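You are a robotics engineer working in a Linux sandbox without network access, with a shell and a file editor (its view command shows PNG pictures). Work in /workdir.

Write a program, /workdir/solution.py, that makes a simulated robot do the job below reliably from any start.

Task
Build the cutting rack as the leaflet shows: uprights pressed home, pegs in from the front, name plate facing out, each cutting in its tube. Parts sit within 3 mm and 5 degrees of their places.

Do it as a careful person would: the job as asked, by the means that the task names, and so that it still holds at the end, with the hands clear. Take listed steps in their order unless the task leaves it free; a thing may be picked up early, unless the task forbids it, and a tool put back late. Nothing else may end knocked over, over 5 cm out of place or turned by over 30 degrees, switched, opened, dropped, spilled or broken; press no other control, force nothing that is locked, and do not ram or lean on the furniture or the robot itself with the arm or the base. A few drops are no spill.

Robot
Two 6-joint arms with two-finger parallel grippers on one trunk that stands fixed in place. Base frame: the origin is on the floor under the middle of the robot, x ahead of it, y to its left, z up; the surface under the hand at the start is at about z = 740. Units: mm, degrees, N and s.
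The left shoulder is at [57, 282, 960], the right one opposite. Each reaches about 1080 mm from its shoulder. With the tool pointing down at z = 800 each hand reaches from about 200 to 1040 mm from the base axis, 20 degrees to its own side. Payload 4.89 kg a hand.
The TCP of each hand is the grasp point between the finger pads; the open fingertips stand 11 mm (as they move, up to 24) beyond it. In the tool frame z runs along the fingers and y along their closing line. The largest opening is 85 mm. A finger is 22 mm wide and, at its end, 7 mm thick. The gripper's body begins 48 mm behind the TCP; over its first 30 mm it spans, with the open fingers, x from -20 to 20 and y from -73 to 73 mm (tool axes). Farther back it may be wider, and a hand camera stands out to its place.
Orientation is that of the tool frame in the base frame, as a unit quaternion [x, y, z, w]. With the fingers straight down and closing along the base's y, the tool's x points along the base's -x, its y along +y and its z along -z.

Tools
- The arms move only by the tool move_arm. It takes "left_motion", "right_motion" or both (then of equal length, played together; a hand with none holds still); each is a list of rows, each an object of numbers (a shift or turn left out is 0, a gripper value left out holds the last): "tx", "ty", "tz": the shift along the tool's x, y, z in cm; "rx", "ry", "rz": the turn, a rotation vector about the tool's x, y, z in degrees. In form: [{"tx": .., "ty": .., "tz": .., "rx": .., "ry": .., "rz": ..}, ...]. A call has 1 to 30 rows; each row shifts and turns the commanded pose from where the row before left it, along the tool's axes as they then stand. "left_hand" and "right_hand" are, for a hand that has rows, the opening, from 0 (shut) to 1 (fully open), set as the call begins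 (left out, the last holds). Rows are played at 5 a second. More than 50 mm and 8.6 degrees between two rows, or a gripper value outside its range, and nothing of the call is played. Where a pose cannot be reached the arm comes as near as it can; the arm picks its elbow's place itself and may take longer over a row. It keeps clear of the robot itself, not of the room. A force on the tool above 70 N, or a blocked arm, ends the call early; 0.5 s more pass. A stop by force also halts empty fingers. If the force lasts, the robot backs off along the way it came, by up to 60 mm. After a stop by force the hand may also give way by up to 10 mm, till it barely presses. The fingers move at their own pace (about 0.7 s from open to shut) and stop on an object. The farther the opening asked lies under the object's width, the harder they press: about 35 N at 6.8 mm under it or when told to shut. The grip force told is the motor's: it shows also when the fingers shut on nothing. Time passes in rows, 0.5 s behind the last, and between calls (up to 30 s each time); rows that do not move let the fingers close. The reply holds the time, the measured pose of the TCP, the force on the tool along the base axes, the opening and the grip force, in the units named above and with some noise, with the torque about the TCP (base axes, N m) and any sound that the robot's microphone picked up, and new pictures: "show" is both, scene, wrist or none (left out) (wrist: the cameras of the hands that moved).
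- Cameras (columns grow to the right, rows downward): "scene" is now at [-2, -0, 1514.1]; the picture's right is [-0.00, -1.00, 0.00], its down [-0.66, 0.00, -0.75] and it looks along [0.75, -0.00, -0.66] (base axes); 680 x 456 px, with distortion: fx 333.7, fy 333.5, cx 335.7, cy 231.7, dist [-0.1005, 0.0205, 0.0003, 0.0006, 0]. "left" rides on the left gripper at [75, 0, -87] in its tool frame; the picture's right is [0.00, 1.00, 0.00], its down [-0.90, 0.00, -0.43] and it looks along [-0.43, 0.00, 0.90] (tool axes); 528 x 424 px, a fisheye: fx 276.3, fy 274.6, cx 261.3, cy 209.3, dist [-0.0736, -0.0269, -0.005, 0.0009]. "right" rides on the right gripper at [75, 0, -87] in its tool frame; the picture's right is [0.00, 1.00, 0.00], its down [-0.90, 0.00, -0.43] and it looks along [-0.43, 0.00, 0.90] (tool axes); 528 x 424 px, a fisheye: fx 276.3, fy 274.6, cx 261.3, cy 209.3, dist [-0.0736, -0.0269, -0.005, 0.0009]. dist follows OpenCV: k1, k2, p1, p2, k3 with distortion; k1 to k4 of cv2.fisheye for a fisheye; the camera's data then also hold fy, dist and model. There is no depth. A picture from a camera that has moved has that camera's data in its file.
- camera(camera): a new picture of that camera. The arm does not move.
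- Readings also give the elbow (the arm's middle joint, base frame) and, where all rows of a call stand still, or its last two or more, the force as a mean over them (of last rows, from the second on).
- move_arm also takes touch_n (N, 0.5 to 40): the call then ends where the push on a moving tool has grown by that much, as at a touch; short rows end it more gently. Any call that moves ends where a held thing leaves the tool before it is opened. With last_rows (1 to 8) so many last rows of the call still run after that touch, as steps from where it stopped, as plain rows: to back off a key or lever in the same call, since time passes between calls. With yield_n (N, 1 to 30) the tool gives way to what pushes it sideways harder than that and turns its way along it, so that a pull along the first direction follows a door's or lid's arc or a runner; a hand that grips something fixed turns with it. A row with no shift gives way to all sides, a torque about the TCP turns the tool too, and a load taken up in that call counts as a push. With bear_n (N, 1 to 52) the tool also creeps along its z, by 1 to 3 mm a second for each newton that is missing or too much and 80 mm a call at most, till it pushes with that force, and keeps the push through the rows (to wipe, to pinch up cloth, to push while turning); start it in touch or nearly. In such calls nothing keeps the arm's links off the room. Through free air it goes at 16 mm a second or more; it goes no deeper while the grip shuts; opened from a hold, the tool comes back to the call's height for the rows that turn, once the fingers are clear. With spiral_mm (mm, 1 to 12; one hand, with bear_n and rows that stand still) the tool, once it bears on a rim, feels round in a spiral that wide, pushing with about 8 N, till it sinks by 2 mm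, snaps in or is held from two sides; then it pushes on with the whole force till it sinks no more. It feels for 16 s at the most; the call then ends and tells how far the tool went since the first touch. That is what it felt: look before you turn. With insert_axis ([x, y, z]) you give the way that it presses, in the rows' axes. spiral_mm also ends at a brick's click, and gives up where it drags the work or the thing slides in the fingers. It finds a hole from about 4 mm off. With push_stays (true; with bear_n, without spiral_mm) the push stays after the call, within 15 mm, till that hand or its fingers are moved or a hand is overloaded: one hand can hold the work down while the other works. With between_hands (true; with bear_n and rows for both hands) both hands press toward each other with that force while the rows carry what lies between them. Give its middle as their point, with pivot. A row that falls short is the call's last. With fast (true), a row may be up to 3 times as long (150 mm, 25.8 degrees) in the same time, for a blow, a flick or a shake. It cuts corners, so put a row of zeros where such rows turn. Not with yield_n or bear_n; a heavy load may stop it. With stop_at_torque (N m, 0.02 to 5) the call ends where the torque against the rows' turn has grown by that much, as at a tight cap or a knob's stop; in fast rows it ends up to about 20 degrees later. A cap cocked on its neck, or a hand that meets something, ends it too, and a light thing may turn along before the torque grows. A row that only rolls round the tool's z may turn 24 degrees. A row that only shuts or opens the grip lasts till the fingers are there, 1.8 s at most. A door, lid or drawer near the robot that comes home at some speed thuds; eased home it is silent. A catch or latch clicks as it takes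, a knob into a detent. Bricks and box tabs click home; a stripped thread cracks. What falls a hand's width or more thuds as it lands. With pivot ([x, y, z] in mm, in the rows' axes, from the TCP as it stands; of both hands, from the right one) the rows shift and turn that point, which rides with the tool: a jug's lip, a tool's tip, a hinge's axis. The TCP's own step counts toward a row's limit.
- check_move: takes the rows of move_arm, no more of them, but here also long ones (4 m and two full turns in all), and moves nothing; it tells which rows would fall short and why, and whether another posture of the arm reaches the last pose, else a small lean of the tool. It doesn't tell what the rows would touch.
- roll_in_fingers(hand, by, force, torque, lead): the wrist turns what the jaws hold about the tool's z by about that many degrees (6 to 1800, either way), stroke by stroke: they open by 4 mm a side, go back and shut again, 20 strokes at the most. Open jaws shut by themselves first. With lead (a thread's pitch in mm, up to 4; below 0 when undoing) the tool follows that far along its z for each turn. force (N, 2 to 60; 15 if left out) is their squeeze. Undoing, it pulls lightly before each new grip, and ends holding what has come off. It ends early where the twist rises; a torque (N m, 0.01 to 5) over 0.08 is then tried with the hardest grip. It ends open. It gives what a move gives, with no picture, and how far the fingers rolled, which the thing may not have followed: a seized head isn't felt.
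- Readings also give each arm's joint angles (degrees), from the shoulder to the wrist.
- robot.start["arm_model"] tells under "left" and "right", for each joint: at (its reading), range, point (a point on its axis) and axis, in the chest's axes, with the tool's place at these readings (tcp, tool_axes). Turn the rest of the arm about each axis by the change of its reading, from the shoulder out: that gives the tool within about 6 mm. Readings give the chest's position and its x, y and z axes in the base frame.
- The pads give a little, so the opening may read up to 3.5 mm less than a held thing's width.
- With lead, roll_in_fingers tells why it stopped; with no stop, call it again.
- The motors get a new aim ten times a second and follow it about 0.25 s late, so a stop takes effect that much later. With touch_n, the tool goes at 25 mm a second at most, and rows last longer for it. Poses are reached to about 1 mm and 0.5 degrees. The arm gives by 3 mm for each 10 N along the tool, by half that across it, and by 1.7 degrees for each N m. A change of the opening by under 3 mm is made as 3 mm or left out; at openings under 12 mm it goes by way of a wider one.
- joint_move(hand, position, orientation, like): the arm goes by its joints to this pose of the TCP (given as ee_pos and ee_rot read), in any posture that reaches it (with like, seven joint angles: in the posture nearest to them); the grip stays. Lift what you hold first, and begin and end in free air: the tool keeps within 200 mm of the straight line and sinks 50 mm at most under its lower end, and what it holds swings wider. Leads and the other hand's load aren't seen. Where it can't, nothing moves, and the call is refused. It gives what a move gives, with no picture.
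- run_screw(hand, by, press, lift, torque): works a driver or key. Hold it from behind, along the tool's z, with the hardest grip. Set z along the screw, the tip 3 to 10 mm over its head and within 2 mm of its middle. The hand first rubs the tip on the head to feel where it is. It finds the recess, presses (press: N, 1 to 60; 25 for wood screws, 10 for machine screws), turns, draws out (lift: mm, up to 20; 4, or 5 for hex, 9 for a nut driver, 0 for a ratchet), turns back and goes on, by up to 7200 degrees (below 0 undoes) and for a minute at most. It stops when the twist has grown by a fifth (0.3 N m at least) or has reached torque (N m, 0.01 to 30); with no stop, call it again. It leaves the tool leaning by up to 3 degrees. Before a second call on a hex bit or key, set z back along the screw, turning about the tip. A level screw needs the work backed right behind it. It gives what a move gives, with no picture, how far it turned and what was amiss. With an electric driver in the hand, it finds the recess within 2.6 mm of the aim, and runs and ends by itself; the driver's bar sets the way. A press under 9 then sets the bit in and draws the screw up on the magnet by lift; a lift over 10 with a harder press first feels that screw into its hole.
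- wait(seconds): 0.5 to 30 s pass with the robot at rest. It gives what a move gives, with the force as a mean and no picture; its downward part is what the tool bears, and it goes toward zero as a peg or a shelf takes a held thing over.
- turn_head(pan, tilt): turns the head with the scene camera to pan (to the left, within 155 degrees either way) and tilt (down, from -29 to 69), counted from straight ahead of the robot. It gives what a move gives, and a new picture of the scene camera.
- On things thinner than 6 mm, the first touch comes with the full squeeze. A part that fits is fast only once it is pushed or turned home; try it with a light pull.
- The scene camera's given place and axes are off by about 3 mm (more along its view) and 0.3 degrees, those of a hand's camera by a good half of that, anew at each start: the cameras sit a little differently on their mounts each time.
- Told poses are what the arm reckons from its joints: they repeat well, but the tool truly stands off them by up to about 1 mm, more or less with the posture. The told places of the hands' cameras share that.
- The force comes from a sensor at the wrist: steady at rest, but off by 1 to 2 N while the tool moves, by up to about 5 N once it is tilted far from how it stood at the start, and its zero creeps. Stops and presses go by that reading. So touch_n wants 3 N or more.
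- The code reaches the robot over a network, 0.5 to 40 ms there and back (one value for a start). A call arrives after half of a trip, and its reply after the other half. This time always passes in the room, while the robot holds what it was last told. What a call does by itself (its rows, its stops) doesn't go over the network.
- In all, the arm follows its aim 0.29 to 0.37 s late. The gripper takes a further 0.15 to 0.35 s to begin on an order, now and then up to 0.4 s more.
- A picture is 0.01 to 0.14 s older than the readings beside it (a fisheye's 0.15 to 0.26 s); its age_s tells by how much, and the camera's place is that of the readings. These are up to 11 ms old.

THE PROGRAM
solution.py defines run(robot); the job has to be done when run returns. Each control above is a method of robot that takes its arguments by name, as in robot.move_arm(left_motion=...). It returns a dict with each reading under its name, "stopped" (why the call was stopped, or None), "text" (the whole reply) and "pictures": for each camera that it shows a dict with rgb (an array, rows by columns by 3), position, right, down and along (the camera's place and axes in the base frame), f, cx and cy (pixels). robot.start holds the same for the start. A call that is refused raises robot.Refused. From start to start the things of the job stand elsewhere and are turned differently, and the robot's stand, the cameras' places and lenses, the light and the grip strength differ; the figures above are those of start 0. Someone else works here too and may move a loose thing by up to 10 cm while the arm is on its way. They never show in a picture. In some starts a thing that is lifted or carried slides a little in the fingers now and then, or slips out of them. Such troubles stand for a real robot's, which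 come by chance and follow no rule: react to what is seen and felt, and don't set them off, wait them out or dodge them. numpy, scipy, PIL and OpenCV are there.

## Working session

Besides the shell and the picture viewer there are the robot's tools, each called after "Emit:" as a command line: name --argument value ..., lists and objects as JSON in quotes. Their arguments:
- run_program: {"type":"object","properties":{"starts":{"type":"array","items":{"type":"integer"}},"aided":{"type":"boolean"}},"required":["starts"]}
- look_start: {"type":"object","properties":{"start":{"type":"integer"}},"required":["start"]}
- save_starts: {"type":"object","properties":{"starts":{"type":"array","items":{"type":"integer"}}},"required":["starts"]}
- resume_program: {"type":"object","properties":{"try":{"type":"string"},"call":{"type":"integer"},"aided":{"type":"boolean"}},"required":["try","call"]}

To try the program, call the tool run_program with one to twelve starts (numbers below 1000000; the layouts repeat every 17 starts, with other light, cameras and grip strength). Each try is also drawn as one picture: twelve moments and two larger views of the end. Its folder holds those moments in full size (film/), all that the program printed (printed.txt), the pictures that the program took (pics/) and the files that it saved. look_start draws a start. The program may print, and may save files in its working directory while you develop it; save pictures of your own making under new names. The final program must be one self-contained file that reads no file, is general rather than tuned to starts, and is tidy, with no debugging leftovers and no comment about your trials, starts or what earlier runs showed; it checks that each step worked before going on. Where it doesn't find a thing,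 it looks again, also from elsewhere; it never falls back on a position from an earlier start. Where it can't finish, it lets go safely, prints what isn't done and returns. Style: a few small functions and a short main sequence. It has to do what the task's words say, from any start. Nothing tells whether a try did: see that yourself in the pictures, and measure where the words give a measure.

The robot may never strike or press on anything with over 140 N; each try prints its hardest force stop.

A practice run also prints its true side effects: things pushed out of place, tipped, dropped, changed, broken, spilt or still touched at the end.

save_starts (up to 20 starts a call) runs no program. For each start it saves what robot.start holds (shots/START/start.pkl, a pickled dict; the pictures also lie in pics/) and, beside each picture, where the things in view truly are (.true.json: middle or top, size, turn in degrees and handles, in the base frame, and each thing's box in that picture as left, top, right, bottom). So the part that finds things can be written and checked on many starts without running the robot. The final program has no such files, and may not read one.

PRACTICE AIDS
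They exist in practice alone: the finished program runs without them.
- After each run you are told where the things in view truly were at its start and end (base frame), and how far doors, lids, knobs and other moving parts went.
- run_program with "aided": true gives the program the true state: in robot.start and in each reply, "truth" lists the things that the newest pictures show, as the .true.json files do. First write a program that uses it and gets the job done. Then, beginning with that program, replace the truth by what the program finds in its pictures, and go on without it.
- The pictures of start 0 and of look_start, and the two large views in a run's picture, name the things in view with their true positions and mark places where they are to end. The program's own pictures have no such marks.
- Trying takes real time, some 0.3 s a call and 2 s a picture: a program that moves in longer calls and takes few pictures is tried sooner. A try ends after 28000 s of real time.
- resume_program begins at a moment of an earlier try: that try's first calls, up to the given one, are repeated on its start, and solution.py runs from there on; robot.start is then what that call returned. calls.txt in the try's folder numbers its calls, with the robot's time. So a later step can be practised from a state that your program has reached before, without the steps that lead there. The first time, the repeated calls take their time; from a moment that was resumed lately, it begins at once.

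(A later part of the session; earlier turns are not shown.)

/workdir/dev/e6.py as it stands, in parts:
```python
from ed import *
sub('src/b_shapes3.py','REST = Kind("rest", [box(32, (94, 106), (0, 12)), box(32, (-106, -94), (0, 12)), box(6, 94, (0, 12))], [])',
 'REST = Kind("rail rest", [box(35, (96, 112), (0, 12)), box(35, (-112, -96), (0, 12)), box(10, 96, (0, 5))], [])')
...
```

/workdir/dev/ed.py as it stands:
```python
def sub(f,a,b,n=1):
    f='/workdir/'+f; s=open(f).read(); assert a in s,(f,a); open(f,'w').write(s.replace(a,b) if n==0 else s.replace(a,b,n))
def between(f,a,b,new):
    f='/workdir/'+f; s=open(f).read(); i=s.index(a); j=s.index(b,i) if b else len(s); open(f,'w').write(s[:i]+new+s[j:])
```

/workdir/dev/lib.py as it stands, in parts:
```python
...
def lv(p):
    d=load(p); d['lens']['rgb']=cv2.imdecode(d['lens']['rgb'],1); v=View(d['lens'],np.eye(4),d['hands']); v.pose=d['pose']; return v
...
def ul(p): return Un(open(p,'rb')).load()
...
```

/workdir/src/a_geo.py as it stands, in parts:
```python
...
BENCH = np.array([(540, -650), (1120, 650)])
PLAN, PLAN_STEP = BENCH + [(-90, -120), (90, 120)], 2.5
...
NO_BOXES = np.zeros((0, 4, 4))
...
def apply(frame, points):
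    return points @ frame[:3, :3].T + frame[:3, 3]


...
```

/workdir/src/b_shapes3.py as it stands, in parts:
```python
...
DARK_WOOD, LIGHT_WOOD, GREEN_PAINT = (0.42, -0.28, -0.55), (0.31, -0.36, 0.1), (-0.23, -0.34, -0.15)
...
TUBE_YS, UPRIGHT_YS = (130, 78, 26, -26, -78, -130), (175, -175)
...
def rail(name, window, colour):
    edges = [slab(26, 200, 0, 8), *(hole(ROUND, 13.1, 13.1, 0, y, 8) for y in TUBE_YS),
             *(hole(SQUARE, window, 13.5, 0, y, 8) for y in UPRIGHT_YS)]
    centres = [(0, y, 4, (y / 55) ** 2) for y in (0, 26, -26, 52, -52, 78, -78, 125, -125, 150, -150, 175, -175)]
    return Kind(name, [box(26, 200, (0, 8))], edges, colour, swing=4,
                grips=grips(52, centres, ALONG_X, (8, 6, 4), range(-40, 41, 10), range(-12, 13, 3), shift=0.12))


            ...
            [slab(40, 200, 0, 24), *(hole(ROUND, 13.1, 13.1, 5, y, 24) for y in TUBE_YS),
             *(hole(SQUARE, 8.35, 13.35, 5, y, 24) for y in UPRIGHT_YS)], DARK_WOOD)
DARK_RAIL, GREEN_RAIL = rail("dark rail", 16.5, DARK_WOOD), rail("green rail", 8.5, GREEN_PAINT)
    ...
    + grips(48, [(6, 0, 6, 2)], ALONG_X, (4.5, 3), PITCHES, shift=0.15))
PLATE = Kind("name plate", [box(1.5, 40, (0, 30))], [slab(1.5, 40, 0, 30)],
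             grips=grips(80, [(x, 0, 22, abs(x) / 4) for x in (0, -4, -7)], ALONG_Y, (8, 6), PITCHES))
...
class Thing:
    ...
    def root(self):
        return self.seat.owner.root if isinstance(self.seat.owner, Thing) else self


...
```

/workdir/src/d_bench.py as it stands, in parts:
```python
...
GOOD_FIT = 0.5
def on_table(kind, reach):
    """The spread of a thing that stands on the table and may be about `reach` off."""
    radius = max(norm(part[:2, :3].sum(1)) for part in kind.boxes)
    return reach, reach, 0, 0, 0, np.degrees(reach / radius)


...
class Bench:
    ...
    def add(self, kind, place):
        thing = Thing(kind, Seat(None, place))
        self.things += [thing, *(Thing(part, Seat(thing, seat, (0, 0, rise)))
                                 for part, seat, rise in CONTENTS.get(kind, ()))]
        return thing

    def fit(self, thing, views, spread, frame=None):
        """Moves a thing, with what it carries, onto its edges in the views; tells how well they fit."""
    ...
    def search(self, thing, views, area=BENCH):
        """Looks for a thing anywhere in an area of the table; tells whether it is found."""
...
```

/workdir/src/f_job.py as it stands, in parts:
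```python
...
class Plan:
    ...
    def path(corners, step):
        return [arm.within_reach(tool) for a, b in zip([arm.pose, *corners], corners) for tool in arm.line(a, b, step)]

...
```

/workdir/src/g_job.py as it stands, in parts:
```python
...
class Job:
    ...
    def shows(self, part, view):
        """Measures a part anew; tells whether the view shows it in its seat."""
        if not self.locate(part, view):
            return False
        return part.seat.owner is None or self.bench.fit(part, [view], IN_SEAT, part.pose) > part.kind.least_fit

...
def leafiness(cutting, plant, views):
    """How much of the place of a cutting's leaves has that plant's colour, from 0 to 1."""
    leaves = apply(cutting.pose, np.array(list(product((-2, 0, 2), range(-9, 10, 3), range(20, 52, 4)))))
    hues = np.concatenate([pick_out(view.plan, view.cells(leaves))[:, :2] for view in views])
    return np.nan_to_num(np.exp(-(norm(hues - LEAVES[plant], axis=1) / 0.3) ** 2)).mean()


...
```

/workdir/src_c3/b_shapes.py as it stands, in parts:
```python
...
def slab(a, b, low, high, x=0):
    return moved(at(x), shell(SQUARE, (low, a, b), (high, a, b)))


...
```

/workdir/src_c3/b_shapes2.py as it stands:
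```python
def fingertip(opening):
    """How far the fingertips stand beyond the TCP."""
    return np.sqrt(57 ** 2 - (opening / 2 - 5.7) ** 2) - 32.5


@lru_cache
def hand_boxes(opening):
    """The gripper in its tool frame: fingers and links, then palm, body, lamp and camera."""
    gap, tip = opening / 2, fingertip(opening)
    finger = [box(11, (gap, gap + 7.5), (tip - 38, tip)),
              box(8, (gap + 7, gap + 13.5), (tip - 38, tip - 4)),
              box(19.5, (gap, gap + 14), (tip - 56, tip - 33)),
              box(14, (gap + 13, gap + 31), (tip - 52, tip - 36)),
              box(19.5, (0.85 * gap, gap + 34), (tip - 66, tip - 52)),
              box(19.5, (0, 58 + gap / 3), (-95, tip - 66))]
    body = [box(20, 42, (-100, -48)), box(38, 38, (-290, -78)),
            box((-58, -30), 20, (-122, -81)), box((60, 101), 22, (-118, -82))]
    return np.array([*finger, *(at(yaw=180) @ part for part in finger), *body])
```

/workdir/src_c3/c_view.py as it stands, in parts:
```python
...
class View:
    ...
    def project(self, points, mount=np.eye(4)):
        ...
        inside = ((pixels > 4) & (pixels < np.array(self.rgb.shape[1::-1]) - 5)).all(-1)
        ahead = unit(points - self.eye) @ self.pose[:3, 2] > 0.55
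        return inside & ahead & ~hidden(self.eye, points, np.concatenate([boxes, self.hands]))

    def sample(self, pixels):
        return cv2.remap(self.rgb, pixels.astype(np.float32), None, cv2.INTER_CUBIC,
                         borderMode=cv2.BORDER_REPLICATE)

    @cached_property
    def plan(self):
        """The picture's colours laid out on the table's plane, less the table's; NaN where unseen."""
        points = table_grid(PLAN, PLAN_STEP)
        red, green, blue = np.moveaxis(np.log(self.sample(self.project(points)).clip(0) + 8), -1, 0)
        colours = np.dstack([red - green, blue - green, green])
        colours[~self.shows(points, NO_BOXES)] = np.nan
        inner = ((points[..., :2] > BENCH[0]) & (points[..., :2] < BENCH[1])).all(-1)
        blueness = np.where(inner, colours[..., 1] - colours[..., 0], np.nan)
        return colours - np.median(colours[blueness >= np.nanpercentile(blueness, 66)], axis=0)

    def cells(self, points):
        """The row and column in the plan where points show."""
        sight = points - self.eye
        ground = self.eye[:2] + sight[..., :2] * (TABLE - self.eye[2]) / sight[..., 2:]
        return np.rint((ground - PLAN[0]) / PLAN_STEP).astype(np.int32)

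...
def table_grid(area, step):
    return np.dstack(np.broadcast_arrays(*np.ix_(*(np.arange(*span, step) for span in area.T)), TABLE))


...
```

```bash
cd /workdir && cat src/g_job.py; cat mk.sh ev.sh dev/wrap.py dev/ed.py dev/lib.py
```

```text
# ---------------------------------------------------------------- the job

HOVER = 70
STEADY = (0.25, 0.5, 0.25, 0.3, 0.3, 0.3)
ON_MOUNT = (1.5, 1.5, 2, 0.3, 0.3, 0.3)
STAND_OFF = {DARK_RAIL: (-75, 0, 0), GREEN_RAIL: (-75, 0, 0), PLATE: (-25, 0, 0), PEG: (0, 0, 12)}
KIT = {UPRIGHT: 2, DARK_RAIL: 1, GREEN_RAIL: 1, PEG: 2, PLATE: 1, TUBE: 6, CUTTING: 6}
LOOSE_THINGS = (GREEN_RAIL, DARK_RAIL, HOLDER, HOLDER, BLOCK, BLOCK, STAND, PEG, PEG)


class Job:
    def __init__(self, robot):
        self.robot, self.bench = robot, Bench()
        self.arms = [Arm(robot, "left"), Arm(robot, "right")]
        self.base = self.busy = None
        self.done = []

    # ------------------------------------------------------------ getting about

    def travel(self, arm, goal):
        if self.busy not in (None, arm):
            self.park(self.busy)
        self.busy = arm
        stop = arm.follow(plan_route(self.bench, arm, goal))
        if stop:
            raise Trouble(f"a move ended early: {stop}")

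    def park(self, arm):
        self.travel(arm, tool_at(480, arm.sign * 520, 1080))
        self.busy = None

    def look_from(self, arm, tool):
        self.travel(arm, tool)
        return arm.look()

    def head_view(self):
        return View(self.robot.turn_head(pan=0, tilt=42)["pictures"]["scene"], np.eye(4), NO_BOXES)

    # ------------------------------------------------------------ finding things

    def survey(self):
        """Finds the base, sets the hands' cameras right by it, and then finds all the rest."""
        for arm in self.arms:
            self.park(arm)
        views = [self.head_view()]
        self.base = self.bench.add(BASE, at(*BENCH.mean(0), TABLE))
        self.find(self.base, views, self.base.pose[:3, 3])
        for arm in self.arms:
            self.calibrate(arm)
            x, y = self.base.pose[:2, 3]
            views += [self.look_from(arm, tool_at(x - 110, y + arm.sign * aside, 1060, 0, -10)) for aside in (110, 380)]
        for kind in LOOSE_THINGS:
            self.find(self.bench.add(kind, at()), views, self.base.pose[:3, 3])
        for kind in (DARK_RAIL, GREEN_RAIL):
            self.bench.add(REST, self.bench.all(kind)[0].pose @ at(z=-12))
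        cuttings = self.bench.all(CUTTING)
        scores = [[leafiness(cutting, plant, views) for plant in PLANT_ORDER] for cutting in cuttings]
        for cutting, i in zip(cuttings, linear_sum_assignment(scores, maximize=True)[1]):
            cutting.plant = PLANT_ORDER[i]

    def look_at(self, point):
        """A view of a point from above, by the hand that reaches there best."""
        tool = tool_at(point[0] - 25, point[1], highest(self.bench.boxes()) + 60, 0, -10)
        return self.look_from(max(self.arms, key=lambda arm: arm.spare(tool)), tool)

    def find(self, thing, views, near):
        """Searches the views for a thing, then the table from close by, beginning near a point."""
        spots = [apply(self.base.pose, np.array((x, y, 0))) for x in (-130, 0, 110) for y in range(-480, 481, 160)]
        for spot in (None, *sorted(spots, key=lambda spot: norm(spot - near))):
            if self.bench.search(thing, views if spot is None else [self.look_at(spot)]):
                if thing.kind not in (PEG, UPRIGHT):
                    return
                if self.bench.search(thing, [self.look_at(thing.pose[:3, 3])], around(thing, 25)):
                    return
        raise Trouble(f"the {thing.kind.name} is not to be found")

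    def calibrate(self, arm):
        """Learns how the camera sits on its hand from four views of the base."""
        views = []
        for aside, height, yaw in ((150, 200, 0), (60, 150, 90), (60, 90, 0), (60, 90, -90)):
            views.append(self.look_from(arm, at(*self.base.pose[:3, 3]) @ tool_at(-20, arm.sign * aside, height, yaw=yaw)))
            self.bench.fit(self.base, views[-1:], on_table(BASE, 7))
        for scale in (1, 0.3):
            spread = scale * np.array((*on_table(BASE, 2), *ON_MOUNT))
            motion, mount, support = align(self.base.edges, views, grown(self.base.boxes, -1.5), self.base.pose, spread)
            self.base.pose, arm.mount = motion @ self.base.pose, arm.mount @ mount
            for view in views:
                view.pose = view.pose @ mount

    def locate(self, thing, view):
        """Measures a thing anew, after the one that it stands on; tells whether that one is found."""
        root = thing.root
        return (self.bench.fit(root, [view], on_table(root.kind, 2)) > GOOD_FIT
                or self.bench.search(root, [view], around(root, 130)))

    def shows(self, part, view):
        """Measures a part anew; tells whether the view shows it in its seat."""
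        if not self.locate(part, view):
            return False
        return part.seat.owner is None or self.bench.fit(part, [view], IN_SEAT, part.pose) > part.kind.least_fit

    def confirms(self, part, view):
        """Tells whether a part is in its seat beyond doubt: of a cutting the leaves must show too."""
        return self.shows(part, view) and (not part.plant or leafiness(part, part.plant, [view]) > 0.15)

    def check_hold(self, plan, part, view):
        """Measures how the part sits in the fingers: as before, or slid down and drooping."""
        if not plan.holds:
            raise Trouble(f"the {part.kind.name} is not in the fingers")
        pads = plan.arm.pose @ at(z=fingertip(plan.width) - 6)
        level = unit(np.cross(pads[:3, 1], -Z))
        pads[:3, 0], pads[:3, 2] = level, np.cross(level, pads[:3, 1])
        before = part.seat
        support, steady = self.bench.fit(part, [view], STEADY, pads), part.seat
        part.seat = before
        slid = max(self.bench.fit(part, [view], (0.5, 0.5, 4, 0.3, part.kind.swing, 0.3), pads) for _ in range(2))
        if slid < support + 0.08:
            part.seat = steady
        if max(support, slid) < part.kind.least_fit:
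            raise Trouble(f"the {part.kind.name} has moved in the fingers")

    def measure(self, plan, part, seat):
        """Measures the held part and its seat in one picture; tells whether the seat is found."""
        view = plan.arm.look()
        self.check_hold(plan, part, view)
        if seat.owner is None:
            return True
        found = self.locate(seat.owner, view)
        if found and seat.owner.seat.owner:
            self.bench.fit(seat.owner, [view], IN_SEAT, seat.owner.pose)
        return found

    # ------------------------------------------------------------ moving parts

    def pick(self, plan, part):
        arm, planned = plan.arm, part.pose

        def aim(height):
            if not self.shows(part, arm.look()) or distance(planned, part.pose) > 6 or angle(planned, part.pose) > 6:
                raise Trouble(f"the {part.kind.name} is not where it was")
            arm.slide(at(z=height) @ part.pose @ plan.tool)

        self.travel(arm, at(z=HOVER) @ part.pose @ plan.tool)
        arm.grip(plan.opening)
        aim(HOVER)
        if arm.slide(part.pose @ plan.tool, touch_n=6):
            part.snags += (plan.tool,)
            raise Trouble(f"the fingers met something by the {part.kind.name}")
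        aim(0)
        if part.kind is CUTTING:
            arm.clasp(plan.width)
        else:
            arm.grip(plan.width - 8)
        held = inv(arm.pose) @ part.pose
        held[1, 3] = inv(plan.tool)[1, 3]
        way, part.seat = part.seat.exit, Seat(arm, held)
        arm.slide(way @ arm.pose, touch_n=25)
        self.check_hold(plan, part, arm.look())

    def place(self, plan, part, seat):
        arm, in_rack = plan.arm, seat.owner is not None and seat.owner.root is self.base
        stand_off = pose(STAND_OFF.get(part.kind, (0, 0, 0))) if in_rack else at()
        insert = self.push_in if in_rack and part.kind is PEG else self.lower_in
        for _ in range(3):
            self.travel(arm, stand_off @ entrance(part, seat))
            if not self.measure(plan, part, seat):
                raise Trouble(f"the {seat.owner.root.kind.name} is not where it was")
            if insert(plan, part, seat):
                break
            arm.shift((entrance(part, seat) - arm.pose)[:3, 3] * abs(unit(seat.exit[:3, 3])), touch_n=25)
        else:
            raise Trouble(f"the {part.kind.name} does not go in")
        part.seat = seat
        self.release(plan)
        if in_rack and part.kind is UPRIGHT:
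            self.press(arm, part)
        if not (self.confirms(part, arm.look()) or self.confirms(part, self.look_at(part.pose[:3, 3]))):
            raise Trouble(f"the {part.kind.name} is not seen in its place")

    def lower_in(self, plan, part, seat):
        """Lowers a part into its seat, and feels round where it catches; tells whether it is in."""
        arm, left = plan.arm, np.inf
        slack = 12 if part.kind is UPRIGHT and seat.owner is self.base else 2
        for _ in range(2):  # the second move takes out what the first one missed
            arm.slide(entrance(part, seat), touch_n=12)
        for _ in range(6):
            arm.shift(to_go(part, seat) - Z, 2.5, touch_n=part.kind.touch)
            self.measure(plan, part, seat)
            before, left = left, -to_go(part, seat)[2]
            if left < slack:
                return norm(to_go(part, seat)[:2]) < 4
            if left > before - 1:
                if part.kind is CUTTING:
                    break
                arm.feel_in()
        return False

    def push_in(self, plan, peg, seat):
        """Lays a peg's tip on the rail and slides it into its hole; tells whether it is in."""
        arm = plan.arm
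        arm.slide(at(z=3) @ entrance(peg, seat), 2, touch_n=4)
        arm.shift(-6 * Z, 0.6, touch_n=3)
        height = arm.pose[2, 3]
        for depth in (-23, 1, 1, 1):
            x, y, _ = (seat.pose @ at(depth) - peg.pose)[:3, 3]
            arm.shift((x, y, height - arm.pose[2, 3]), 1.5, touch_n=4)
            self.measure(plan, peg, seat)
            left = to_go(peg, seat) @ seat.pose[:3, 0]
            if not 1.5 < left < 27.5:
                break
        return left < 2

    def release(self, plan):
        plan.arm.grip(plan.opening)
        plan.arm.slide(plan.arm.within_reach(at(z=HOVER) @ plan.arm.pose), 8)

    def press(self, arm, upright):
        """Presses an upright home with the shut fingers."""
        home = upright.pose @ at(z=104 + fingertip(0)) @ DOWN
        arm.grip(0)
        for _ in range(3):
            self.travel(arm, at(z=25) @ home)
            arm.slide(home, 2, touch_n=5)
            arm.follow([arm.pose] * 20, bear_n=50)
            proud = arm.pose[2, 3] - home[2, 3]
            for _ in range(2):  # the first move only takes the push off
                arm.slide(at(z=HOVER) @ home, 12)
            if proud < 2:
                return
        raise Trouble("the upright does not snap home")

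    def stopovers(self, part):
        """Free seats where a part may be put down to be gripped anew."""
        if part.kind is CUTTING:
            seats = [Seat(tube, at(z=120), (0, 0, 74)) for tube in self.bench.all(TUBE)]
            seats += [Seat(block, place, (0, 0, rise)) for block in self.bench.all(BLOCK) for _, place, rise in CONTENTS[BLOCK]]
            return [seat for seat in seats if min(distance(seat.pose, t.pose) for t in self.bench.all(CUTTING)) > 20]
        if part.kind is GREEN_RAIL:
            return [Seat(None, self.bench.all(REST)[0].pose @ at(z=12))]
        if part.kind is PEG:
            seats = [Seat(None, self.base.pose @ at(x, y)) for x in (-135, -90) for y in (-170, -55, 55, 170)]
            return [seat for seat in seats if gaps(seat.pose @ PEG.boxes, self.bench.boxes()).min() > 9]
        return []

    def next_move(self, part, goal):
        """The plan for the part's next move and where that ends: at the goal or at a stopover."""
        best = plan_grip(self.bench, self.arms, part, part.seat, goal)
        cost, end = best.cost, goal
        for seat in self.stopovers(part) if cost > 11 else ():
            if distance(seat.pose, goal.pose) > 20:
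                legs = [plan_grip(self.bench, self.arms, part, *leg) for leg in ((part.seat, seat), (seat, goal))]
                detour = 4 + norm([leg.cost for leg in legs])
                if detour < cost:
                    best, cost, end = legs[0], detour, seat
        return best, end

    def free(self, kind, plant=None):
        return [thing for thing in self.bench.all(kind) if thing not in self.done and thing.plant == plant]

    def source(self, kind, goal, plant=None):
        """The handiest free part of a kind that a hand can bring to the goal, if there is one."""
        parts = sorted(self.free(kind, plant),
                       key=lambda part: part.pose[0, 3] if plant else distance(part.pose, goal.pose))
        return next((part for part in parts if self.next_move(part, goal)[0].arm), None)

    def put_back(self, plan, part, seat):
        """Returns a held part to a seat; failing that, lowers it until it stands on something."""
        try:
            self.place(plan, part, seat)
        except Trouble:
            if part.seat.owner is plan.arm and plan.holds:
                plan.arm.shift((TABLE - lowest(part.boxes) - 5) * Z, touch_n=4)

    def recover(self, plan, part, seats):
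        """Frees the hand after a trouble, and finds the part again: in one of the seats or on the table."""
        if part.seat.owner is plan.arm and plan.holds:
            self.put_back(plan, part, seats[0])
        last_seen = part.pose[:3, 3]
        if part.seat.owner is plan.arm:
            part.seat = seats[0]
        self.release(plan)
        for seat in sorted(seats, key=lambda seat: norm(seat.pose[:3, 3] - last_seen)):
            if seat.owner:
                view = self.look_at(seat.pose[:3, 3])
                if not self.locate(seat.owner, view):
                    self.find(seat.owner.root, [view], seat.pose[:3, 3])
                    view = self.look_at(seat.pose[:3, 3])
                part.seat = seat
                if self.confirms(part, view):
                    return
        part.seat = Seat(None, at())
        if not part.kind.colour:
            raise Trouble(f"the {part.kind.name} is lost")
        self.find(part, [self.look_at(last_seen)], last_seen)

    def install(self, kind, goal, plant=None):
        """Brings a part to its place in the rack, setting about it anew after each trouble."""
        part = self.source(kind, goal, plant) or self.free(kind, plant)[0]
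        for _ in range(8):
            origin, (plan, seat) = part.seat, self.next_move(part, goal)
            if plan.arm is None:
                raise Trouble(f"there is no way to grip the {kind.name}")
            try:
                self.pick(plan, part)
                self.place(plan, part, seat)
            except Trouble as trouble:
                print(f"{trouble}; trying again".capitalize())
                self.recover(plan, part, [origin, seat])
            if part.seat.owner is goal.owner and distance(part.pose, goal.pose) < 3:
                self.done.append(part)
                return part
        raise Trouble(f"the {kind.name} could not be put in its place")

    def ease(self, goal, plant):
        """How easily the hand that is nearest to a cutting reaches its goal."""
        cutting = min(self.free(CUTTING, plant), key=lambda part: part.pose[0, 3])
        arm = min(self.arms, key=lambda arm: norm(arm.shoulder - cutting.pose[:3, 3]))
        return arm.spare(goal.pose @ DOWN)

    def build(self):
        base = self.base
        uprights = [self.install(UPRIGHT, Seat(base, at(5, y, 24), (0, 0, 28))) for y in UPRIGHT_YS]
        self.install(DARK_RAIL, Seat(base, at(5, 0, 48.7), (0, 0, 90)))
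        green = self.install(GREEN_RAIL, Seat(base, at(5, 0, 94), (0, 0, 45)))
        for upright in uprights:
            self.install(PEG, Seat(upright, at(-8, 0, 78.2), (-38, 0, 0)))
        self.install(PLATE, Seat(base, at(-32.5, 0, 24), (0, 0, 20)))
        tubes = [self.install(TUBE, Seat(green, at(0, y, -87), (0, 0, 106))) for y in TUBE_YS]
        goals = [(Seat(tube, at(z=120), (0, 0, 74)), plant) for tube, plant in zip(tubes, PLANT_ORDER)]
        goals.sort(key=lambda entry: self.ease(*entry))
        while goals:
            possible = (i for i, entry in enumerate(goals) if self.source(CUTTING, *entry))
            self.install(CUTTING, *goals.pop(next(possible, 0)))


def leafiness(cutting, plant, views):
    """How much of the place of a cutting's leaves has that plant's colour, from 0 to 1."""
    leaves = apply(cutting.pose, np.array(list(product((-2, 0, 2), range(-9, 10, 3), range(20, 52, 4)))))
    hues = np.concatenate([pick_out(view.plan, view.cells(leaves))[:, :2] for view in views])
    return np.nan_to_num(np.exp(-(norm(hues - LEAVES[plant], axis=1) / 0.3) ** 2)).mean()


def entrance(part, seat):
    """The pose of the hand that holds a part just outside its seat."""
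    return seat.exit @ seat.pose @ inv(part.seat.place)


def to_go(part, seat):
    return (seat.pose - part.pose)[:3, 3]


def run(robot):
    job = Job(robot)
    try:
        job.survey()
        job.build()
        print("The rack is built.")
    except Trouble as trouble:
        missing = Counter(KIT) - Counter(part.kind for part in job.done)
        print(f"Giving up: {trouble}. Not in place:", ", ".join(f"{n} x {kind.name}" for kind, n in missing.items()))
    with suppress(Trouble):
        job.park(job.busy or job.arms[0])

#!/bin/bash
# usage: mk.sh [STOP] [RESUME]   |  mk.sh final
cd /workdir
if [ "$1" = final ]; then cat src/*.py > solution.py; else
{ cat src/*.py; echo; echo "STOP=${1:-99}; RESUME='${2}'"; cat dev/wrap.py; } > solution.py; fi
python3 -m py_compile solution.py && wc -l solution.py
#!/bin/bash
# events of a run
for f in /workdir/runs/$1*/log.txt; do echo "## $(basename $(dirname $f)) steps $(grep -c '=== STEP' $f) $(tail -1 $f)"; grep 'TROUBLE\|RECOVER\|SPIRAL\|!! [a-z]\|thud\|Error' $f | grep -v 'it sank and' | cut -c1-${2:-140}; done


# ======================= DEV HARNESS =======================
import pickle as _pk, io as _io, time as _time, traceback as _tb, os as _os, sys as _sys
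_KINDS={k.name:k for k in globals().values() if isinstance(k,Kind)}
_S=dict(n=0,clock=0,fit=0,log=None,job=None,t0=_time.time())
np.set_printoptions(precision=1,suppress=True,linewidth=200)
def _log(*a):
    if _S['log']: _S['log'].write(f"[{_S['n']}|{_S['clock']:.0f}] "+' '.join(map(str,a))+'\n'); _S['log'].flush()
def _p(T): return ' '.join(f'{v:.1f}' for v in T[:3,3])+' / '+' '.join(f'{v:.2f}' for v in rotvec(T))
class _Robot:
    def __init__(s,r): s._r=r; s.start=r.start; s.Refused=r.Refused
    def __getattr__(s,name):
        f=getattr(s._r,name)
        def call(**kw):
            rep=f(**kw); _S['n']+=1; _S['clock']=rep.get('clock',_S['clock']); _S['rep']=rep if 'clock' in rep else _S.get('rep')
            if rep.get('truth'): _S['truth']=rep['truth']
            if (rep.get('stopped') and 'as much as was asked' not in rep['stopped']) or 'sound' in rep['text'] or 'heard' in rep['text']: _log('  !!',(rep.get('stopped') or '')[:150],'|',[l for l in rep['text'].split('\n') if 'sound' in l or 'heard' in l])
            _S['text']=rep['text']
            return rep
        return call
class _Pk(_pk.Pickler):
    def persistent_id(s,o):
        if isinstance(o,Kind): return ('kind',o.name)
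        if isinstance(o,_Robot): return ('robot',)
        if isinstance(o,type) and globals().get(o.__name__) is o and o.__module__==Kind.__module__: return ('class',o.__name__)
class _Un(_pk.Unpickler):
    def persistent_load(s,i): return _KINDS[i[1]] if i[0]=='kind' else globals()[i[1]] if i[0]=='class' else _S.get('robot')
def _view_state(v): return dict(lens={**v.lens,'rgb':cv2.imencode('.png',v.lens['rgb'])[1]},pose=v.pose,hands=v.hands)
def _wrap(cls,name,before=None,after=None):
    if not hasattr(cls,name): return
    f=getattr(cls,name)
    def g(*a,**k):
        c=before(*a,**k) if before else None
        try: r=f(*a,**k)
        except Trouble as e:
            if not getattr(e,'seen',0): _log('TROUBLE in',name,':',e); e.seen=1
            raise
        if after: after(r,c,*a,**k)
        return r
    setattr(cls,name,g)
def _after_follow(r,c,s,path,**o):
    rep=_S['rep']; h=s.side
    if h+'_hand' in o: _log(f"  {h[0]} grip {o[h+'_hand']*85:.1f} ->",s.opening,rep[h+'_grip_force'],'F',rep[h+'_ft_force'],r or '')
    elif o or r or distance(s.pose,path[-1])>4: _log(f'  {h[0]} move',*(f'{k}={v}' for k,v in o.items()),'err',s.pose[:3,3]-path[-1][:3,3],f'{angle(s.pose,path[-1]):.1f}deg F',rep[h+'_ft_force'],s.opening,(r or '')[:18])
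def _after_look(v,c,s,*a):
    v.id=_S['n']; _pk.dump(_view_state(v),open(f'v{v.id}.pkl','wb'))
def _before_fit(b,t,views,spread,frame=None):
    if not _S.get('searching'):
        with open(f"f{_S['fit']}.pkl",'wb') as f: _Pk(f).dump((b,t,[getattr(v,'id',0) for v in views],spread,frame))
    return t.pose
def _after_fit(r,c,b,t,views,spread,frame=None):
    if _S.get('searching'): return
    F=at(*c[:3,3]) if frame is None else frame; d=inv(F)@t.pose@inv(c)@F
    _log(f"  fit{_S['fit']} v{getattr(views[0],'id',0)} {t.kind.name}{' HELD' if isinstance(t.seat.owner,Arm) else ''} sup {float(r):.2f} d {_p(d)}"+(f'  at {t.pose[0,3]:.1f} {t.pose[1,3]:.1f} {yaw_of(t.pose):.2f}' if t.seat.owner is None else '')); _S['fit']+=1
def _before_search(b,t,views,*a,**k):
    with open(f"s{_S['n']}_{b.things.index(t)}.pkl",'wb') as f: _Pk(f).dump((b,t,[getattr(v,'id',0) for v in views],a,k))
    _S['searching']=1
def _after_search(r,c,b,t,*a,**k):
    _S['searching']=0; _log('  search',t.kind.name,r,_p(t.pose))
def _plan_txt(p,part):
    T=part.pose@p.tool; return f'{p.arm.side} cost {p.cost:.1f} w {p.width} o {p.opening} at {p.tool[:3,3]} z {np.round(T[:3,2],2).tolist()} yaw {yaw_of(T@DOWN):.0f} spare {float(p.arm.spare(T)):.0f}'
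_wrap(Arm,'follow',after=_after_follow); _wrap(Arm,'look',after=_after_look); _wrap(Job,'head_view',after=_after_look)
_wrap(Bench,'fit',_before_fit,_after_fit); _wrap(Bench,'search',_before_search,_after_search)
_wrap(Job,'pick',lambda j,p,part,*a:_log('PICK',part.kind.name,part.plant or '',part.pose[:3,3],_plan_txt(p,part)))
_wrap(Job,'place',lambda j,p,part,seat,*a:_log('PLACE',part.kind.name,seat.pose[:3,3]))
_wrap(Job,'calibrate',after=lambda r,c,j,arm,*a:_log('MOUNT',arm.side,_p(arm.mount)))
for _n in ('travel','locate','check_hold','press','survey','next_move','find'): _wrap(Job,_n)
_wrap(Job,'recover',lambda j,p,part,*a:_log('RECOVER',part.kind.name),lambda r,c,j,p,part,*a:_log('RECOVERED',part.seat.owner and part.seat.owner.kind.name,_p(part.pose)))
_wrap(Arm,'feel_in',after=lambda r,c,a:_log('SPIRAL',[l for l in _S['text'].split(chr(10)) if 'first touch' in l],(_S['rep']['stopped'] or '')[28:90]))
_install=Job.install
def _inst(j,kind,*a,**k):
    i=_S.get('i',0); _S['i']=i+1
    if i<len(j.done): return j.done[i]
    with open(f'ck{i}.pkl','wb') as f: _Pk(f).dump((j,_S['n']))
    _log(f"=== STEP {i} {kind.name} (resume call {_S['n']}) real {_time.time()-_S['t0']:.0f}")
    if i>=STOP: raise KeyboardInterrupt
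    return _install(j,kind,*a,**k)
Job.install=_inst
_run=run
def run(robot):
    _S['log']=open('log.txt','w'); r=_S['robot']=_Robot(robot); _S['t0']=_time.time()
    if RESUME:
        j,_S['n']=_Un(open(RESUME,'rb')).load()
        Job.__init__=lambda s,robot: s.__dict__.update(j.__dict__); Job.survey=lambda s:None
    try: _run(r)
    except KeyboardInterrupt: pass
    except Exception: _log(_tb.format_exc()); print(_tb.format_exc().split(chr(10))[-2])
    _log('END real',round(_time.time()-_S['t0']))
def sub(f,a,b,n=1):
    f='/workdir/'+f; s=open(f).read(); assert a in s,(f,a); open(f,'w').write(s.replace(a,b) if n==0 else s.replace(a,b,n))
def between(f,a,b,new):
    f='/workdir/'+f; s=open(f).read(); i=s.index(a); j=s.index(b,i) if b else len(s); open(f,'w').write(s[:i]+new+s[j:])
import sys,glob,pickle,os
sys.path.insert(0,'/workdir/dev')
import view as V
from view import load,save,big,stack
SRC=''.join(open(f).read() for f in sorted(glob.glob('/workdir/src/*.py')))
exec(compile(SRC,'src','exec'))
np.set_printoptions(precision=2,suppress=True,linewidth=170)
def toolpose(c,h):
    T=np.eye(4); T[:3,:3]=Rotation.from_quat(c['read'][h+'_ee_rot']).as_matrix(); T[:3,3]=c['read'][h+'_ee_pos']; return T
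def overlay(view,edges,k=3,im=None,col=(0,255,255)):
    if im is None: im=cv2.resize(view.lens['rgb'],None,fx=k,fy=k,interpolation=cv2.INTER_CUBIC)
    for p in view.project(edges[:,0]): cv2.circle(im,tuple(np.round((p+.5)*k-.5).astype(int)),1,col,-1)
    return im
def crop(im,view,P,k,w,h=None,flip=True):
    h=h or w; u,v=(view.project(np.array(P,float))*k).astype(int); im=np.pad(im,((1500,1500),(1500,1500),(0,0)))[v+1500-h:v+1500+h,u+1500-w:u+1500+w]
    return im[::-1,::-1] if flip else im
def fitdims(model,n,x0,sig,rs=(4,3,2,1.5,1.5)):
    """model(p,i)->view,edges(world),boxes; generic dimension fit"""
    x0=np.array(x0,float); sig=np.array(sig,float); x=np.zeros(len(x0))
    for reach in rs:
        A=[];m=[];s=[]
        for i in range(n):
            v,E,B=model(x0+x*sig,i); idx=np.concatenate([E,np.arange(len(E))[:,None,None]*np.ones((1,1,3))],1)
            sight=unit(v.eye-E[:,0]); f=np.einsum("nij,nj->ni",E[:,2:],sight); sm=(E[:,2]*E[:,3]).sum(1)>.9
            k=np.where(sm,f.prod(1)<0,f.max(1)>.15)&v.shows(E[:,0],grown(B,-1.5))
            if k.sum()==0: continue
            px=v.project(E[k,0]); al=unit(v.project(E[k,0]+.1*E[k,1])-px); ac=al[:,::-1]*(-1,1)
            off=np.linspace(-reach-1.5,reach+1.5,61); mi,st=nearest_edges(off,contrast_across(v,px,al,ac,off,.6),reach)
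            J=[]
            for d in np.eye(len(x))*1e-4:
                v2,E2,_=model(x0+(x+d)*sig,i)
                if len(E2)!=len(E): v2,E2,_=model(x0+(x-d)*sig,i); sg=-1
                else: sg=1
                J.append(sg*((v2.project(E2[k,0])-px)*ac).sum(1)*1e4)
            A.append(np.transpose(J)); m.append(mi); s.append(st)
        A=np.concatenate(A);m=np.concatenate(m);s=np.concatenate(s)
        for _ in range(6):
            w=s**2/(1+(m/(reach/3.5))**2)**2*3
            st=np.linalg.solve(A.T*w@A+np.eye(len(x)),A.T@(w*m)-x); x+=st; m=m-A@st
    print('support',np.mean((abs(m)<.8)&(s>.3)).round(2),len(m))
    return x0+x*sig
def lv(p):
    d=load(p); d['lens']['rgb']=cv2.imdecode(d['lens']['rgb'],1); v=View(d['lens'],np.eye(4),d['hands']); v.pose=d['pose']; return v
KINDS={k.name:k for k in list(globals().values()) if isinstance(k,Kind)}
KINDS['rest']=REST
class Un(pickle.Unpickler):
    def persistent_load(s,i): return KINDS[i[1]] if i[0]=='kind' else globals()[i[1]] if i[0]=='class' else None
def ul(p): return Un(open(p,'rb')).load()
def top(v,area,k=1.0,z=740):
    x,y=np.meshgrid(np.arange(area[1][0],area[0][0],-1/k),np.arange(area[1][1],area[0][1],-1/k),indexing='ij')
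    return v.sample(v.project(np.dstack([x,y,0*x+z]))).clip(0,255).astype(np.uint8)
```

```bash
cd /workdir && ls runs | tr '\n' ' ' | cut -c1-3000; echo; grep -l 'left the tool\|thud\|slipped' runs/*/log.txt; grep -h -B6 -A2 'left the\|thud' runs/024_start31/log.txt | cut -c1-220 | head -40
```

```text
002_start1 003_start0 004_start0 005_start0 006_start0 006_start1 006_start2 006_start3 006_start4 006_start5 006_start6 006_start7 006_start8 007_start0 008_start0 009_start0 010_start0 011_start0 012_start0 013_start0 014_start0 015_start0 016_start0 017_start0 018_start1 018_start2 018_start3 018_start4 018_start5 018_start6 019_start4 020_start6 021_start10 021_start11 021_start12 021_start13 021_start14 021_start7 021_start8 021_start9 022_start13 023_start10 023_start11 023_start13 023_start15 023_start16 023_start9 024_start17 024_start18 024_start19 024_start20 024_start21 024_start22 024_start23 024_start24 024_start25 024_start27 024_start29 024_start31 

runs/013_start0/log.txt
runs/014_start0/log.txt
runs/015_start0/log.txt
runs/018_start3/log.txt
runs/018_start6/log.txt
runs/021_start8/log.txt
runs/024_start17/log.txt
runs/024_start18/log.txt
runs/024_start19/log.txt
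runs/024_start31/log.txt
[203|331]   l grip 12.0 -> 20.2 29.6 F [0.4, -1.0, 0.5] 
[204|333]   l move touch_n=25 err [ 0.2  0.6 -0.7] 0.0deg F [-0.3, -1.5, 0.3] 20.2 
[206|334]   fit101 v206 peg HELD sup 1.00 d -0.1 0.2 -0.0 / 0.00 -0.03 -0.01
[206|334]   fit102 v206 peg HELD sup 1.00 d -0.1 0.2 -0.0 / 0.00 -0.22 -0.01
[206|334]   fit103 v206 peg HELD sup 0.98 d -0.1 0.0 0.1 / -0.00 -0.04 0.01
[206|334] PLACE peg [723.5 -67.4 842.3]
[207|336]   !! stopped in row 6 (left hand): the held thing left the tool; the commanded pose is now the measured one | ['heard: thud']
[207|336]   l move err [-78. 523.  51.] 10.7deg F [0.3, -0.3, 0.4] 11.9 stopped in row 6 (
[207|336] TROUBLE in travel : a move ended early: stopped in row 6 (left hand): the held thing left the tool; the commanded pose is now the measured one
[207|336] RECOVER peg
[208|337]   l grip 34.0 -> 33.8 0.0 F [0.4, -0.1, 0.4] 
--
[263|424]   r grip 72.0 -> 79.9 25.7 F [0.3, -0.5, 0.1] 
[264|426]   r move touch_n=25 err [0.1 0.1 0.4] 0.0deg F [0.7, -0.1, -0.5] 79.9 
[266|427]   fit138 v266 name plate HELD sup 1.00 d -0.0 -0.1 -0.0 / -0.04 0.02 0.05
[266|427]   fit139 v266 name plate HELD sup 0.98 d 0.0 -0.1 -0.1 / -0.04 0.15 0.05
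[266|427]   fit140 v266 name plate HELD sup 0.96 d 0.0 -0.0 -0.0 / -0.03 0.05 0.02
[266|427] PLACE name plate [699.2 108.6 764. ]
[267|430]   !! stopped in row 15 (right hand): the held thing left the tool; the commanded pose is now the measured one | ['heard: thud']
[267|430]   r move err [ -7.2 -85.5 120.2] 5.6deg F [0.4, -0.6, 0.0] 69.5 stopped in row 15 
[267|430] TROUBLE in travel : a move ended early: stopped in row 15 (right hand): the held thing left the tool; the commanded pose is now the measured one
[267|430] RECOVER name plate
[268|431]   r grip 85.0 -> 85.3 0.1 F [0.7, -0.9, -0.4] 
```

```bash
cd /workdir && ls runs/024_start31 | grep -v '^[vfs][0-9]' | tr '\n' ' '; echo; sed -n '272,282p' runs/024_start31/calls.txt | cut -c1-260; cat dev/t2.py | head -40
```

```text
calls.txt ck0.pkl ck1.pkl ck2.pkl ck3.pkl ck4.pkl ck5.pkl ck6.pkl film film.png log.txt pics printed.txt solution.py 
272 443.9 s wait
273 443.9 s camera
274 448.5 s move_arm
275 451.9 s move_arm
276 452.9 s wait
277 452.9 s camera
278 456.4 s move_arm
from lib import *
import time
class R: start=load('/workdir/shots/0/start.pkl')
K={k.name:k for k in list(globals().values()) if isinstance(k,Kind)}
only=os.environ.get('ONLY','')
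for s in map(int,sys.argv[1:]):
    j=Job(R); t0=time.time(); out=[]
    for n,T in load(f'/workdir/tmp/lay{s}.pkl'): j.bench.add(K[n],T)
    j.base=j.bench.all(BASE)[0]
    for k in (DARK_RAIL,GREEN_RAIL): j.bench.add(REST,j.bench.all(k)[0].pose@at(z=-12))
    for c,p in zip(sorted(j.bench.all(CUTTING),key=lambda t:(t.pose[1,3]<j.base.pose[1,3],t.pose[0,3])),['coleus','inch plant','inch plant','pothos','coleus','pothos']): c.plant=p
    def pick(p,part):
        out.append(f'{part.kind.name[0]}{p.arm.side[0].upper()}{p.cost:.0f}')
        if only and only in part.kind.name: T=part.pose@p.tool; out.append(f'[o{p.opening:.0f} {p.tool[:3,3].round(1)} z{T[:2,2].round(2)}]')
    def place(p,part,seat): part.seat=seat
    j.pick,j.place=pick,place
    try: j.build()
    except Trouble as e: out.append(f'!! {e}')
    print(s,' '.join(out),f'{time.time()-t0:.0f}s',flush=True)
```

```bash
cd /workdir && for r in 018_start3 018_start6 021_start8 024_start17 024_start18 024_start19 024_start31; do echo "## $r"; grep -B9 -m3 'left the tool\|thud' runs/$r/log.txt | grep 'PICK\|PLACE\|!!\|move err' | cut -c1-170 | head -8; grep 'RECOVERED' runs/$r/log.txt | head -3; done
```

```text
## 018_start3
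[175|301] PICK peg  [ 612.4 -131.6  740. ] left cost 2.6 w 20 o 34 at [-13.5   0.   30.3] z [0.0, -0.0, -1.0] yaw -3 spare 147
[185|319]   !! stopped in row 8 (left hand): the held thing left the tool; the commanded pose is now the measured one | []
## 018_start6
[164|295] PLACE peg [874.2 270.3 842.3]
[171|308]   !!  | ['heard: thud']
## 021_start8
[132|225] PICK green rail  [971.5  -9.2 752. ] right cost 16.2 w 52 o 66 at [  -2.2 -130.    17.7] z [0.12, 0.35, -0.93] yaw 98 spare 3
[142|242]   !! stopped in row 8 (right hand): the held thing left the tool; the commanded pose is now the measured one | []
[132|225] RECOVERED base 870.8 -14.8 788.9 / 0.09 0.28 -2.23
[152|254] RECOVERED None 973.0 -10.4 752.0 / 0.00 0.00 5.17
[421|670] RECOVERED tube holder 759.8 267.4 748.0 / -0.04 0.02 -3.54
## 024_start17
[150|266] PLACE green rail [850.8  55.9 834. ]
[151|271]   !! stopped in row 19 (left hand): the held thing left the tool; the commanded pose is now the measured one | []
[151|271]   l move err [ 0.1 -0.4 15.4] 0.3deg F [0.0, -0.9, 0.1] 41.5 stopped in row 19 
## 024_start18
[177|319] PLACE peg [661.3 -95.5 740. ]
[178|325]   !! stopped in row 26 (left hand): the held thing left the tool; the commanded pose is now the measured one | ['heard: thud']
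[178|325]   l move err [  7.8  62.2 136.4] 16.8deg F [-0.1, 0.8, -1.2] 40.0 stopped in row 26 
[542|917] PICK cutting inch plant [890.  443.1 815. ] left cost 4.3 w 28 o 42 at [-0.   0.  27.4] z [0.0, -0.0, -1.0] yaw -69 spare 78
[558|945]   !! stopped in row 1 (left hand): the held thing left the tool; the commanded pose is now the measured one | []
[188|351] RECOVERED None 738.0 36.0 740.0 / 0.00 0.00 -19.09
## 024_start19
[552|938] PICK cutting coleus [ 868.2 -411.5  815. ] right cost 6.5 w 28 o 42 at [-0.9 -2.6 27.4] z [0.05, 0.24, -0.97] yaw 77 spare 113
[567|961]   !! stopped in row 1 (right hand): the held thing left the tool; the commanded pose is now the measured one | []
## 024_start31
[206|334] PLACE peg [723.5 -67.4 842.3]
[207|336]   !! stopped in row 6 (left hand): the held thing left the tool; the commanded pose is now the measured one | ['heard: thud']
[207|336]   l move err [-78. 523.  51.] 10.7deg F [0.3, -0.3, 0.4] 11.9 stopped in row 6 (
[266|427] PLACE name plate [699.2 108.6 764. ]
[267|430]   !! stopped in row 15 (right hand): the held thing left the tool; the commanded pose is now the measured one | ['heard: thud']
[220|358] RECOVERED None 589.7 470.6 740.0 / 0.00 0.00 14.90
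```

View /workdir/start0/pics/000_scene.png

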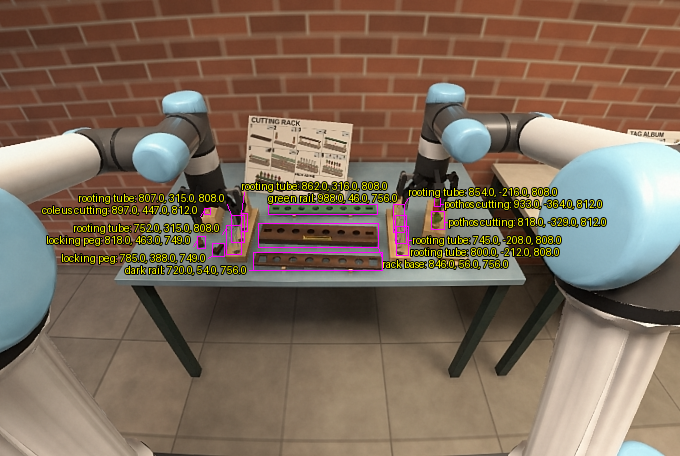

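```bash
cd /workdir && cp -r src tmp/src_024 && cd dev && python3 - <<'E'
from ed import *
sub('src/b_shapes2.py','x','x') if 0 else None
sub('src/b_shapes3.py','ALONG_X, (8, 6, 4), range(-40, 41, 10)','ALONG_X, (8, 6), range(-40, 41, 10)')
sub('src/b_shapes3.py','for y in UPRIGHT_YS)], DARK_WOOD)','for y in UPRIGHT_YS)], DARK_WOOD, least_fit=0.4)')
sub('src/b_shapes3.py','[slab(1.5, 40, 0, 30)],','[slab(1.5, 40, 0, 30)], least_fit=0.4,')
sub('src/g_job.py','on_table(root.kind, 2)) > GOOD_FIT','on_table(root.kind, 2)) > root.kind.least_fit')
between('src/c_view.py','    @cached_property\n    def plan','    def cells','''    def colours(self, points):
        """The colours that the picture has at a grid of points; NaN where it doesn't show them."""
        red, green, blue = np.moveaxis(np.log(self.sample(self.project(points)).clip(0) + 8), -1, 0)
        return np.where(self.shows(points, NO_BOXES)[..., None], np.dstack([red - green, blue - green, green]), np.nan)

    @cached_property
    def table_colour(self):
        colours = self.colours(table_grid(BENCH, 5))
        blueness = colours[..., 1] - colours[..., 0]
        return np.median(colours[blueness >= np.nanpercentile(blueness, 66)], axis=0)

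    @cached_property
    def plan(self):
        """The picture's colours laid out on the table's plane, less the table's."""
        return self.colours(table_grid(PLAN, PLAN_STEP)) - self.table_colour

''')
between('src/g_job.py','    leaves = apply(cutting.pose','    return np.nan_to_num','''    leaves = apply(cutting.pose, np.array([list(product((-2, 0, 2), range(-9, 10, 3), range(20, 52, 4)))]))
    hues = np.concatenate([view.colours(leaves)[0] - view.table_colour for view in views])[:, :2]
''')
E
cat > t20.py <<'E'
from lib import *
import re
res=[]
for run in sorted(glob.glob('/workdir/runs/024_*')):
    seen=set(); out=[]
    for l in open(run+'/log.txt'):
        m=re.search(r'fit(\d+) v(\d+) cutting HELD sup ([\d.]+)',l)
        if not m or m[2] in seen: continue
        seen.add(m[2]); b,t,vs,sp,fr=ul(f'{run}/f{m[1]}.pkl'); v=lv(f'{run}/v{m[2]}.pkl')
        leaves = apply(t.pose, np.array([list(product((-2, 0, 2), range(-9, 10, 3), range(20, 52, 4)))]))
        res.append((leafiness(t,t.plant,[v]),v.shows(leaves,NO_BOXES).mean(),os.path.basename(run),m[2],t.plant,m[3]))
res.sort()
for r in res[:30]: print('%.2f vis %.2f'%r[:2],*r[2:])
print(len(res),np.percentile([r[0] for r in res],[10,25,50,90]))
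E
export OMP_NUM_THREADS=1 OPENBLAS_NUM_THREADS=1; python3 t20.py
```

```text
0.00 vis 0.74 024_start27 626 coleus 0.56
0.00 vis 0.86 024_start27 614 coleus 0.53
0.00 vis 0.76 024_start27 632 coleus 0.45
0.00 vis 0.89 024_start27 622 coleus 0.53
0.00 vis 0.95 024_start27 619 coleus 0.30
0.01 vis 0.89 024_start27 611 coleus 0.42
0.02 vis 0.95 024_start23 732 inch plant 0.34
0.02 vis 0.96 024_start23 726 inch plant 0.53
0.04 vis 0.93 024_start18 603 coleus 0.75
0.05 vis 0.96 024_start20 573 coleus 0.86
0.05 vis 0.98 024_start24 524 coleus 0.89
0.05 vis 0.98 024_start24 532 coleus 0.81
0.06 vis 0.96 024_start23 723 inch plant 0.24
0.06 vis 0.97 024_start20 550 pothos 0.82
0.06 vis 0.98 024_start27 574 coleus 0.78
0.07 vis 0.96 024_start27 577 coleus 0.74
0.07 vis 0.93 024_start22 457 pothos 0.82
0.07 vis 0.96 024_start20 582 coleus 0.74
0.07 vis 0.98 024_start22 490 coleus 0.88
0.08 vis 0.98 024_start21 602 coleus 0.78
0.08 vis 0.98 024_start22 485 coleus 0.75
0.08 vis 0.91 024_start21 536 pothos 0.84
0.08 vis 0.96 024_start20 576 coleus 0.86
0.09 vis 0.98 024_start22 481 coleus 0.77
0.09 vis 0.98 024_start24 566 coleus 0.61
0.09 vis 0.98 024_start21 608 coleus 0.76
0.09 vis 0.96 024_start21 598 coleus 0.78
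0.09 vis 0.96 024_start20 541 pothos 0.89
0.09 vis 0.98 024_start24 528 coleus 0.75
0.10 vis 0.89 024_start22 416 pothos 0.76
214 [0.08 0.15 0.25 0.54]
```

```bash
cd /workdir/dev && cat > t20.py <<'E'
from lib import *
import re
res=[]
for run in sorted(glob.glob('/workdir/runs/02[34]_*')):
    seen={}; 
    for l in open(run+'/log.txt'):
        m=re.search(r'fit(\d+) v(\d+) cutting HELD sup ([\d.]+)',l)
        if m: seen.setdefault(m[2],[]).append((m[1],float(m[3])))
    for vid,fs in seen.items():
        try: b,t,vs,sp,fr=ul(f'{run}/f{fs[0][0]}.pkl')
        except Exception as e: continue
        v=lv(f'{run}/v{vid}.pkl'); s=max(f[1] for f in fs); lf=leafiness(t,t.plant,[v])
        res.append((s+3*lf,s,lf,os.path.basename(run),vid,t.plant))
res.sort()
for r in res[:24]: print('%.2f sup %.2f leaf %.2f'%r[:3],*r[3:])
print(len(res))
E
export OMP_NUM_THREADS=1 OPENBLAS_NUM_THREADS=1; python3 t20.py
```

```text
0.43 sup 0.26 leaf 0.06 024_start23 723 inch plant
0.47 sup 0.42 leaf 0.02 024_start23 732 inch plant
0.61 sup 0.61 leaf 0.00 024_start27 626 coleus
0.62 sup 0.62 leaf 0.00 024_start27 619 coleus
0.65 sup 0.63 leaf 0.01 024_start27 611 coleus
0.65 sup 0.59 leaf 0.02 024_start23 726 inch plant
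0.65 sup 0.65 leaf 0.00 024_start27 614 coleus
0.70 sup 0.70 leaf 0.00 024_start27 632 coleus
0.73 sup 0.73 leaf 0.00 024_start27 622 coleus
0.88 sup 0.75 leaf 0.04 024_start18 603 coleus
0.91 sup 0.59 leaf 0.11 024_start20 445 pothos
0.92 sup 0.74 leaf 0.06 023_start9 531 pothos
0.93 sup 0.78 leaf 0.05 023_start9 528 pothos
0.94 sup 0.74 leaf 0.07 024_start27 577 coleus
0.95 sup 0.71 leaf 0.08 023_start15 551 coleus
0.96 sup 0.74 leaf 0.07 023_start11 619 pothos
0.96 sup 0.70 leaf 0.09 023_start11 445 coleus
0.97 sup 0.78 leaf 0.06 024_start27 574 coleus
0.97 sup 0.81 leaf 0.05 024_start24 532 coleus
0.97 sup 0.77 leaf 0.07 023_start11 623 pothos
1.00 sup 0.64 leaf 0.12 024_start24 576 coleus
1.00 sup 0.86 leaf 0.05 024_start20 573 coleus
1.01 sup 0.82 leaf 0.06 024_start20 550 pothos
1.01 sup 0.78 leaf 0.08 024_start21 602 coleus
313
```

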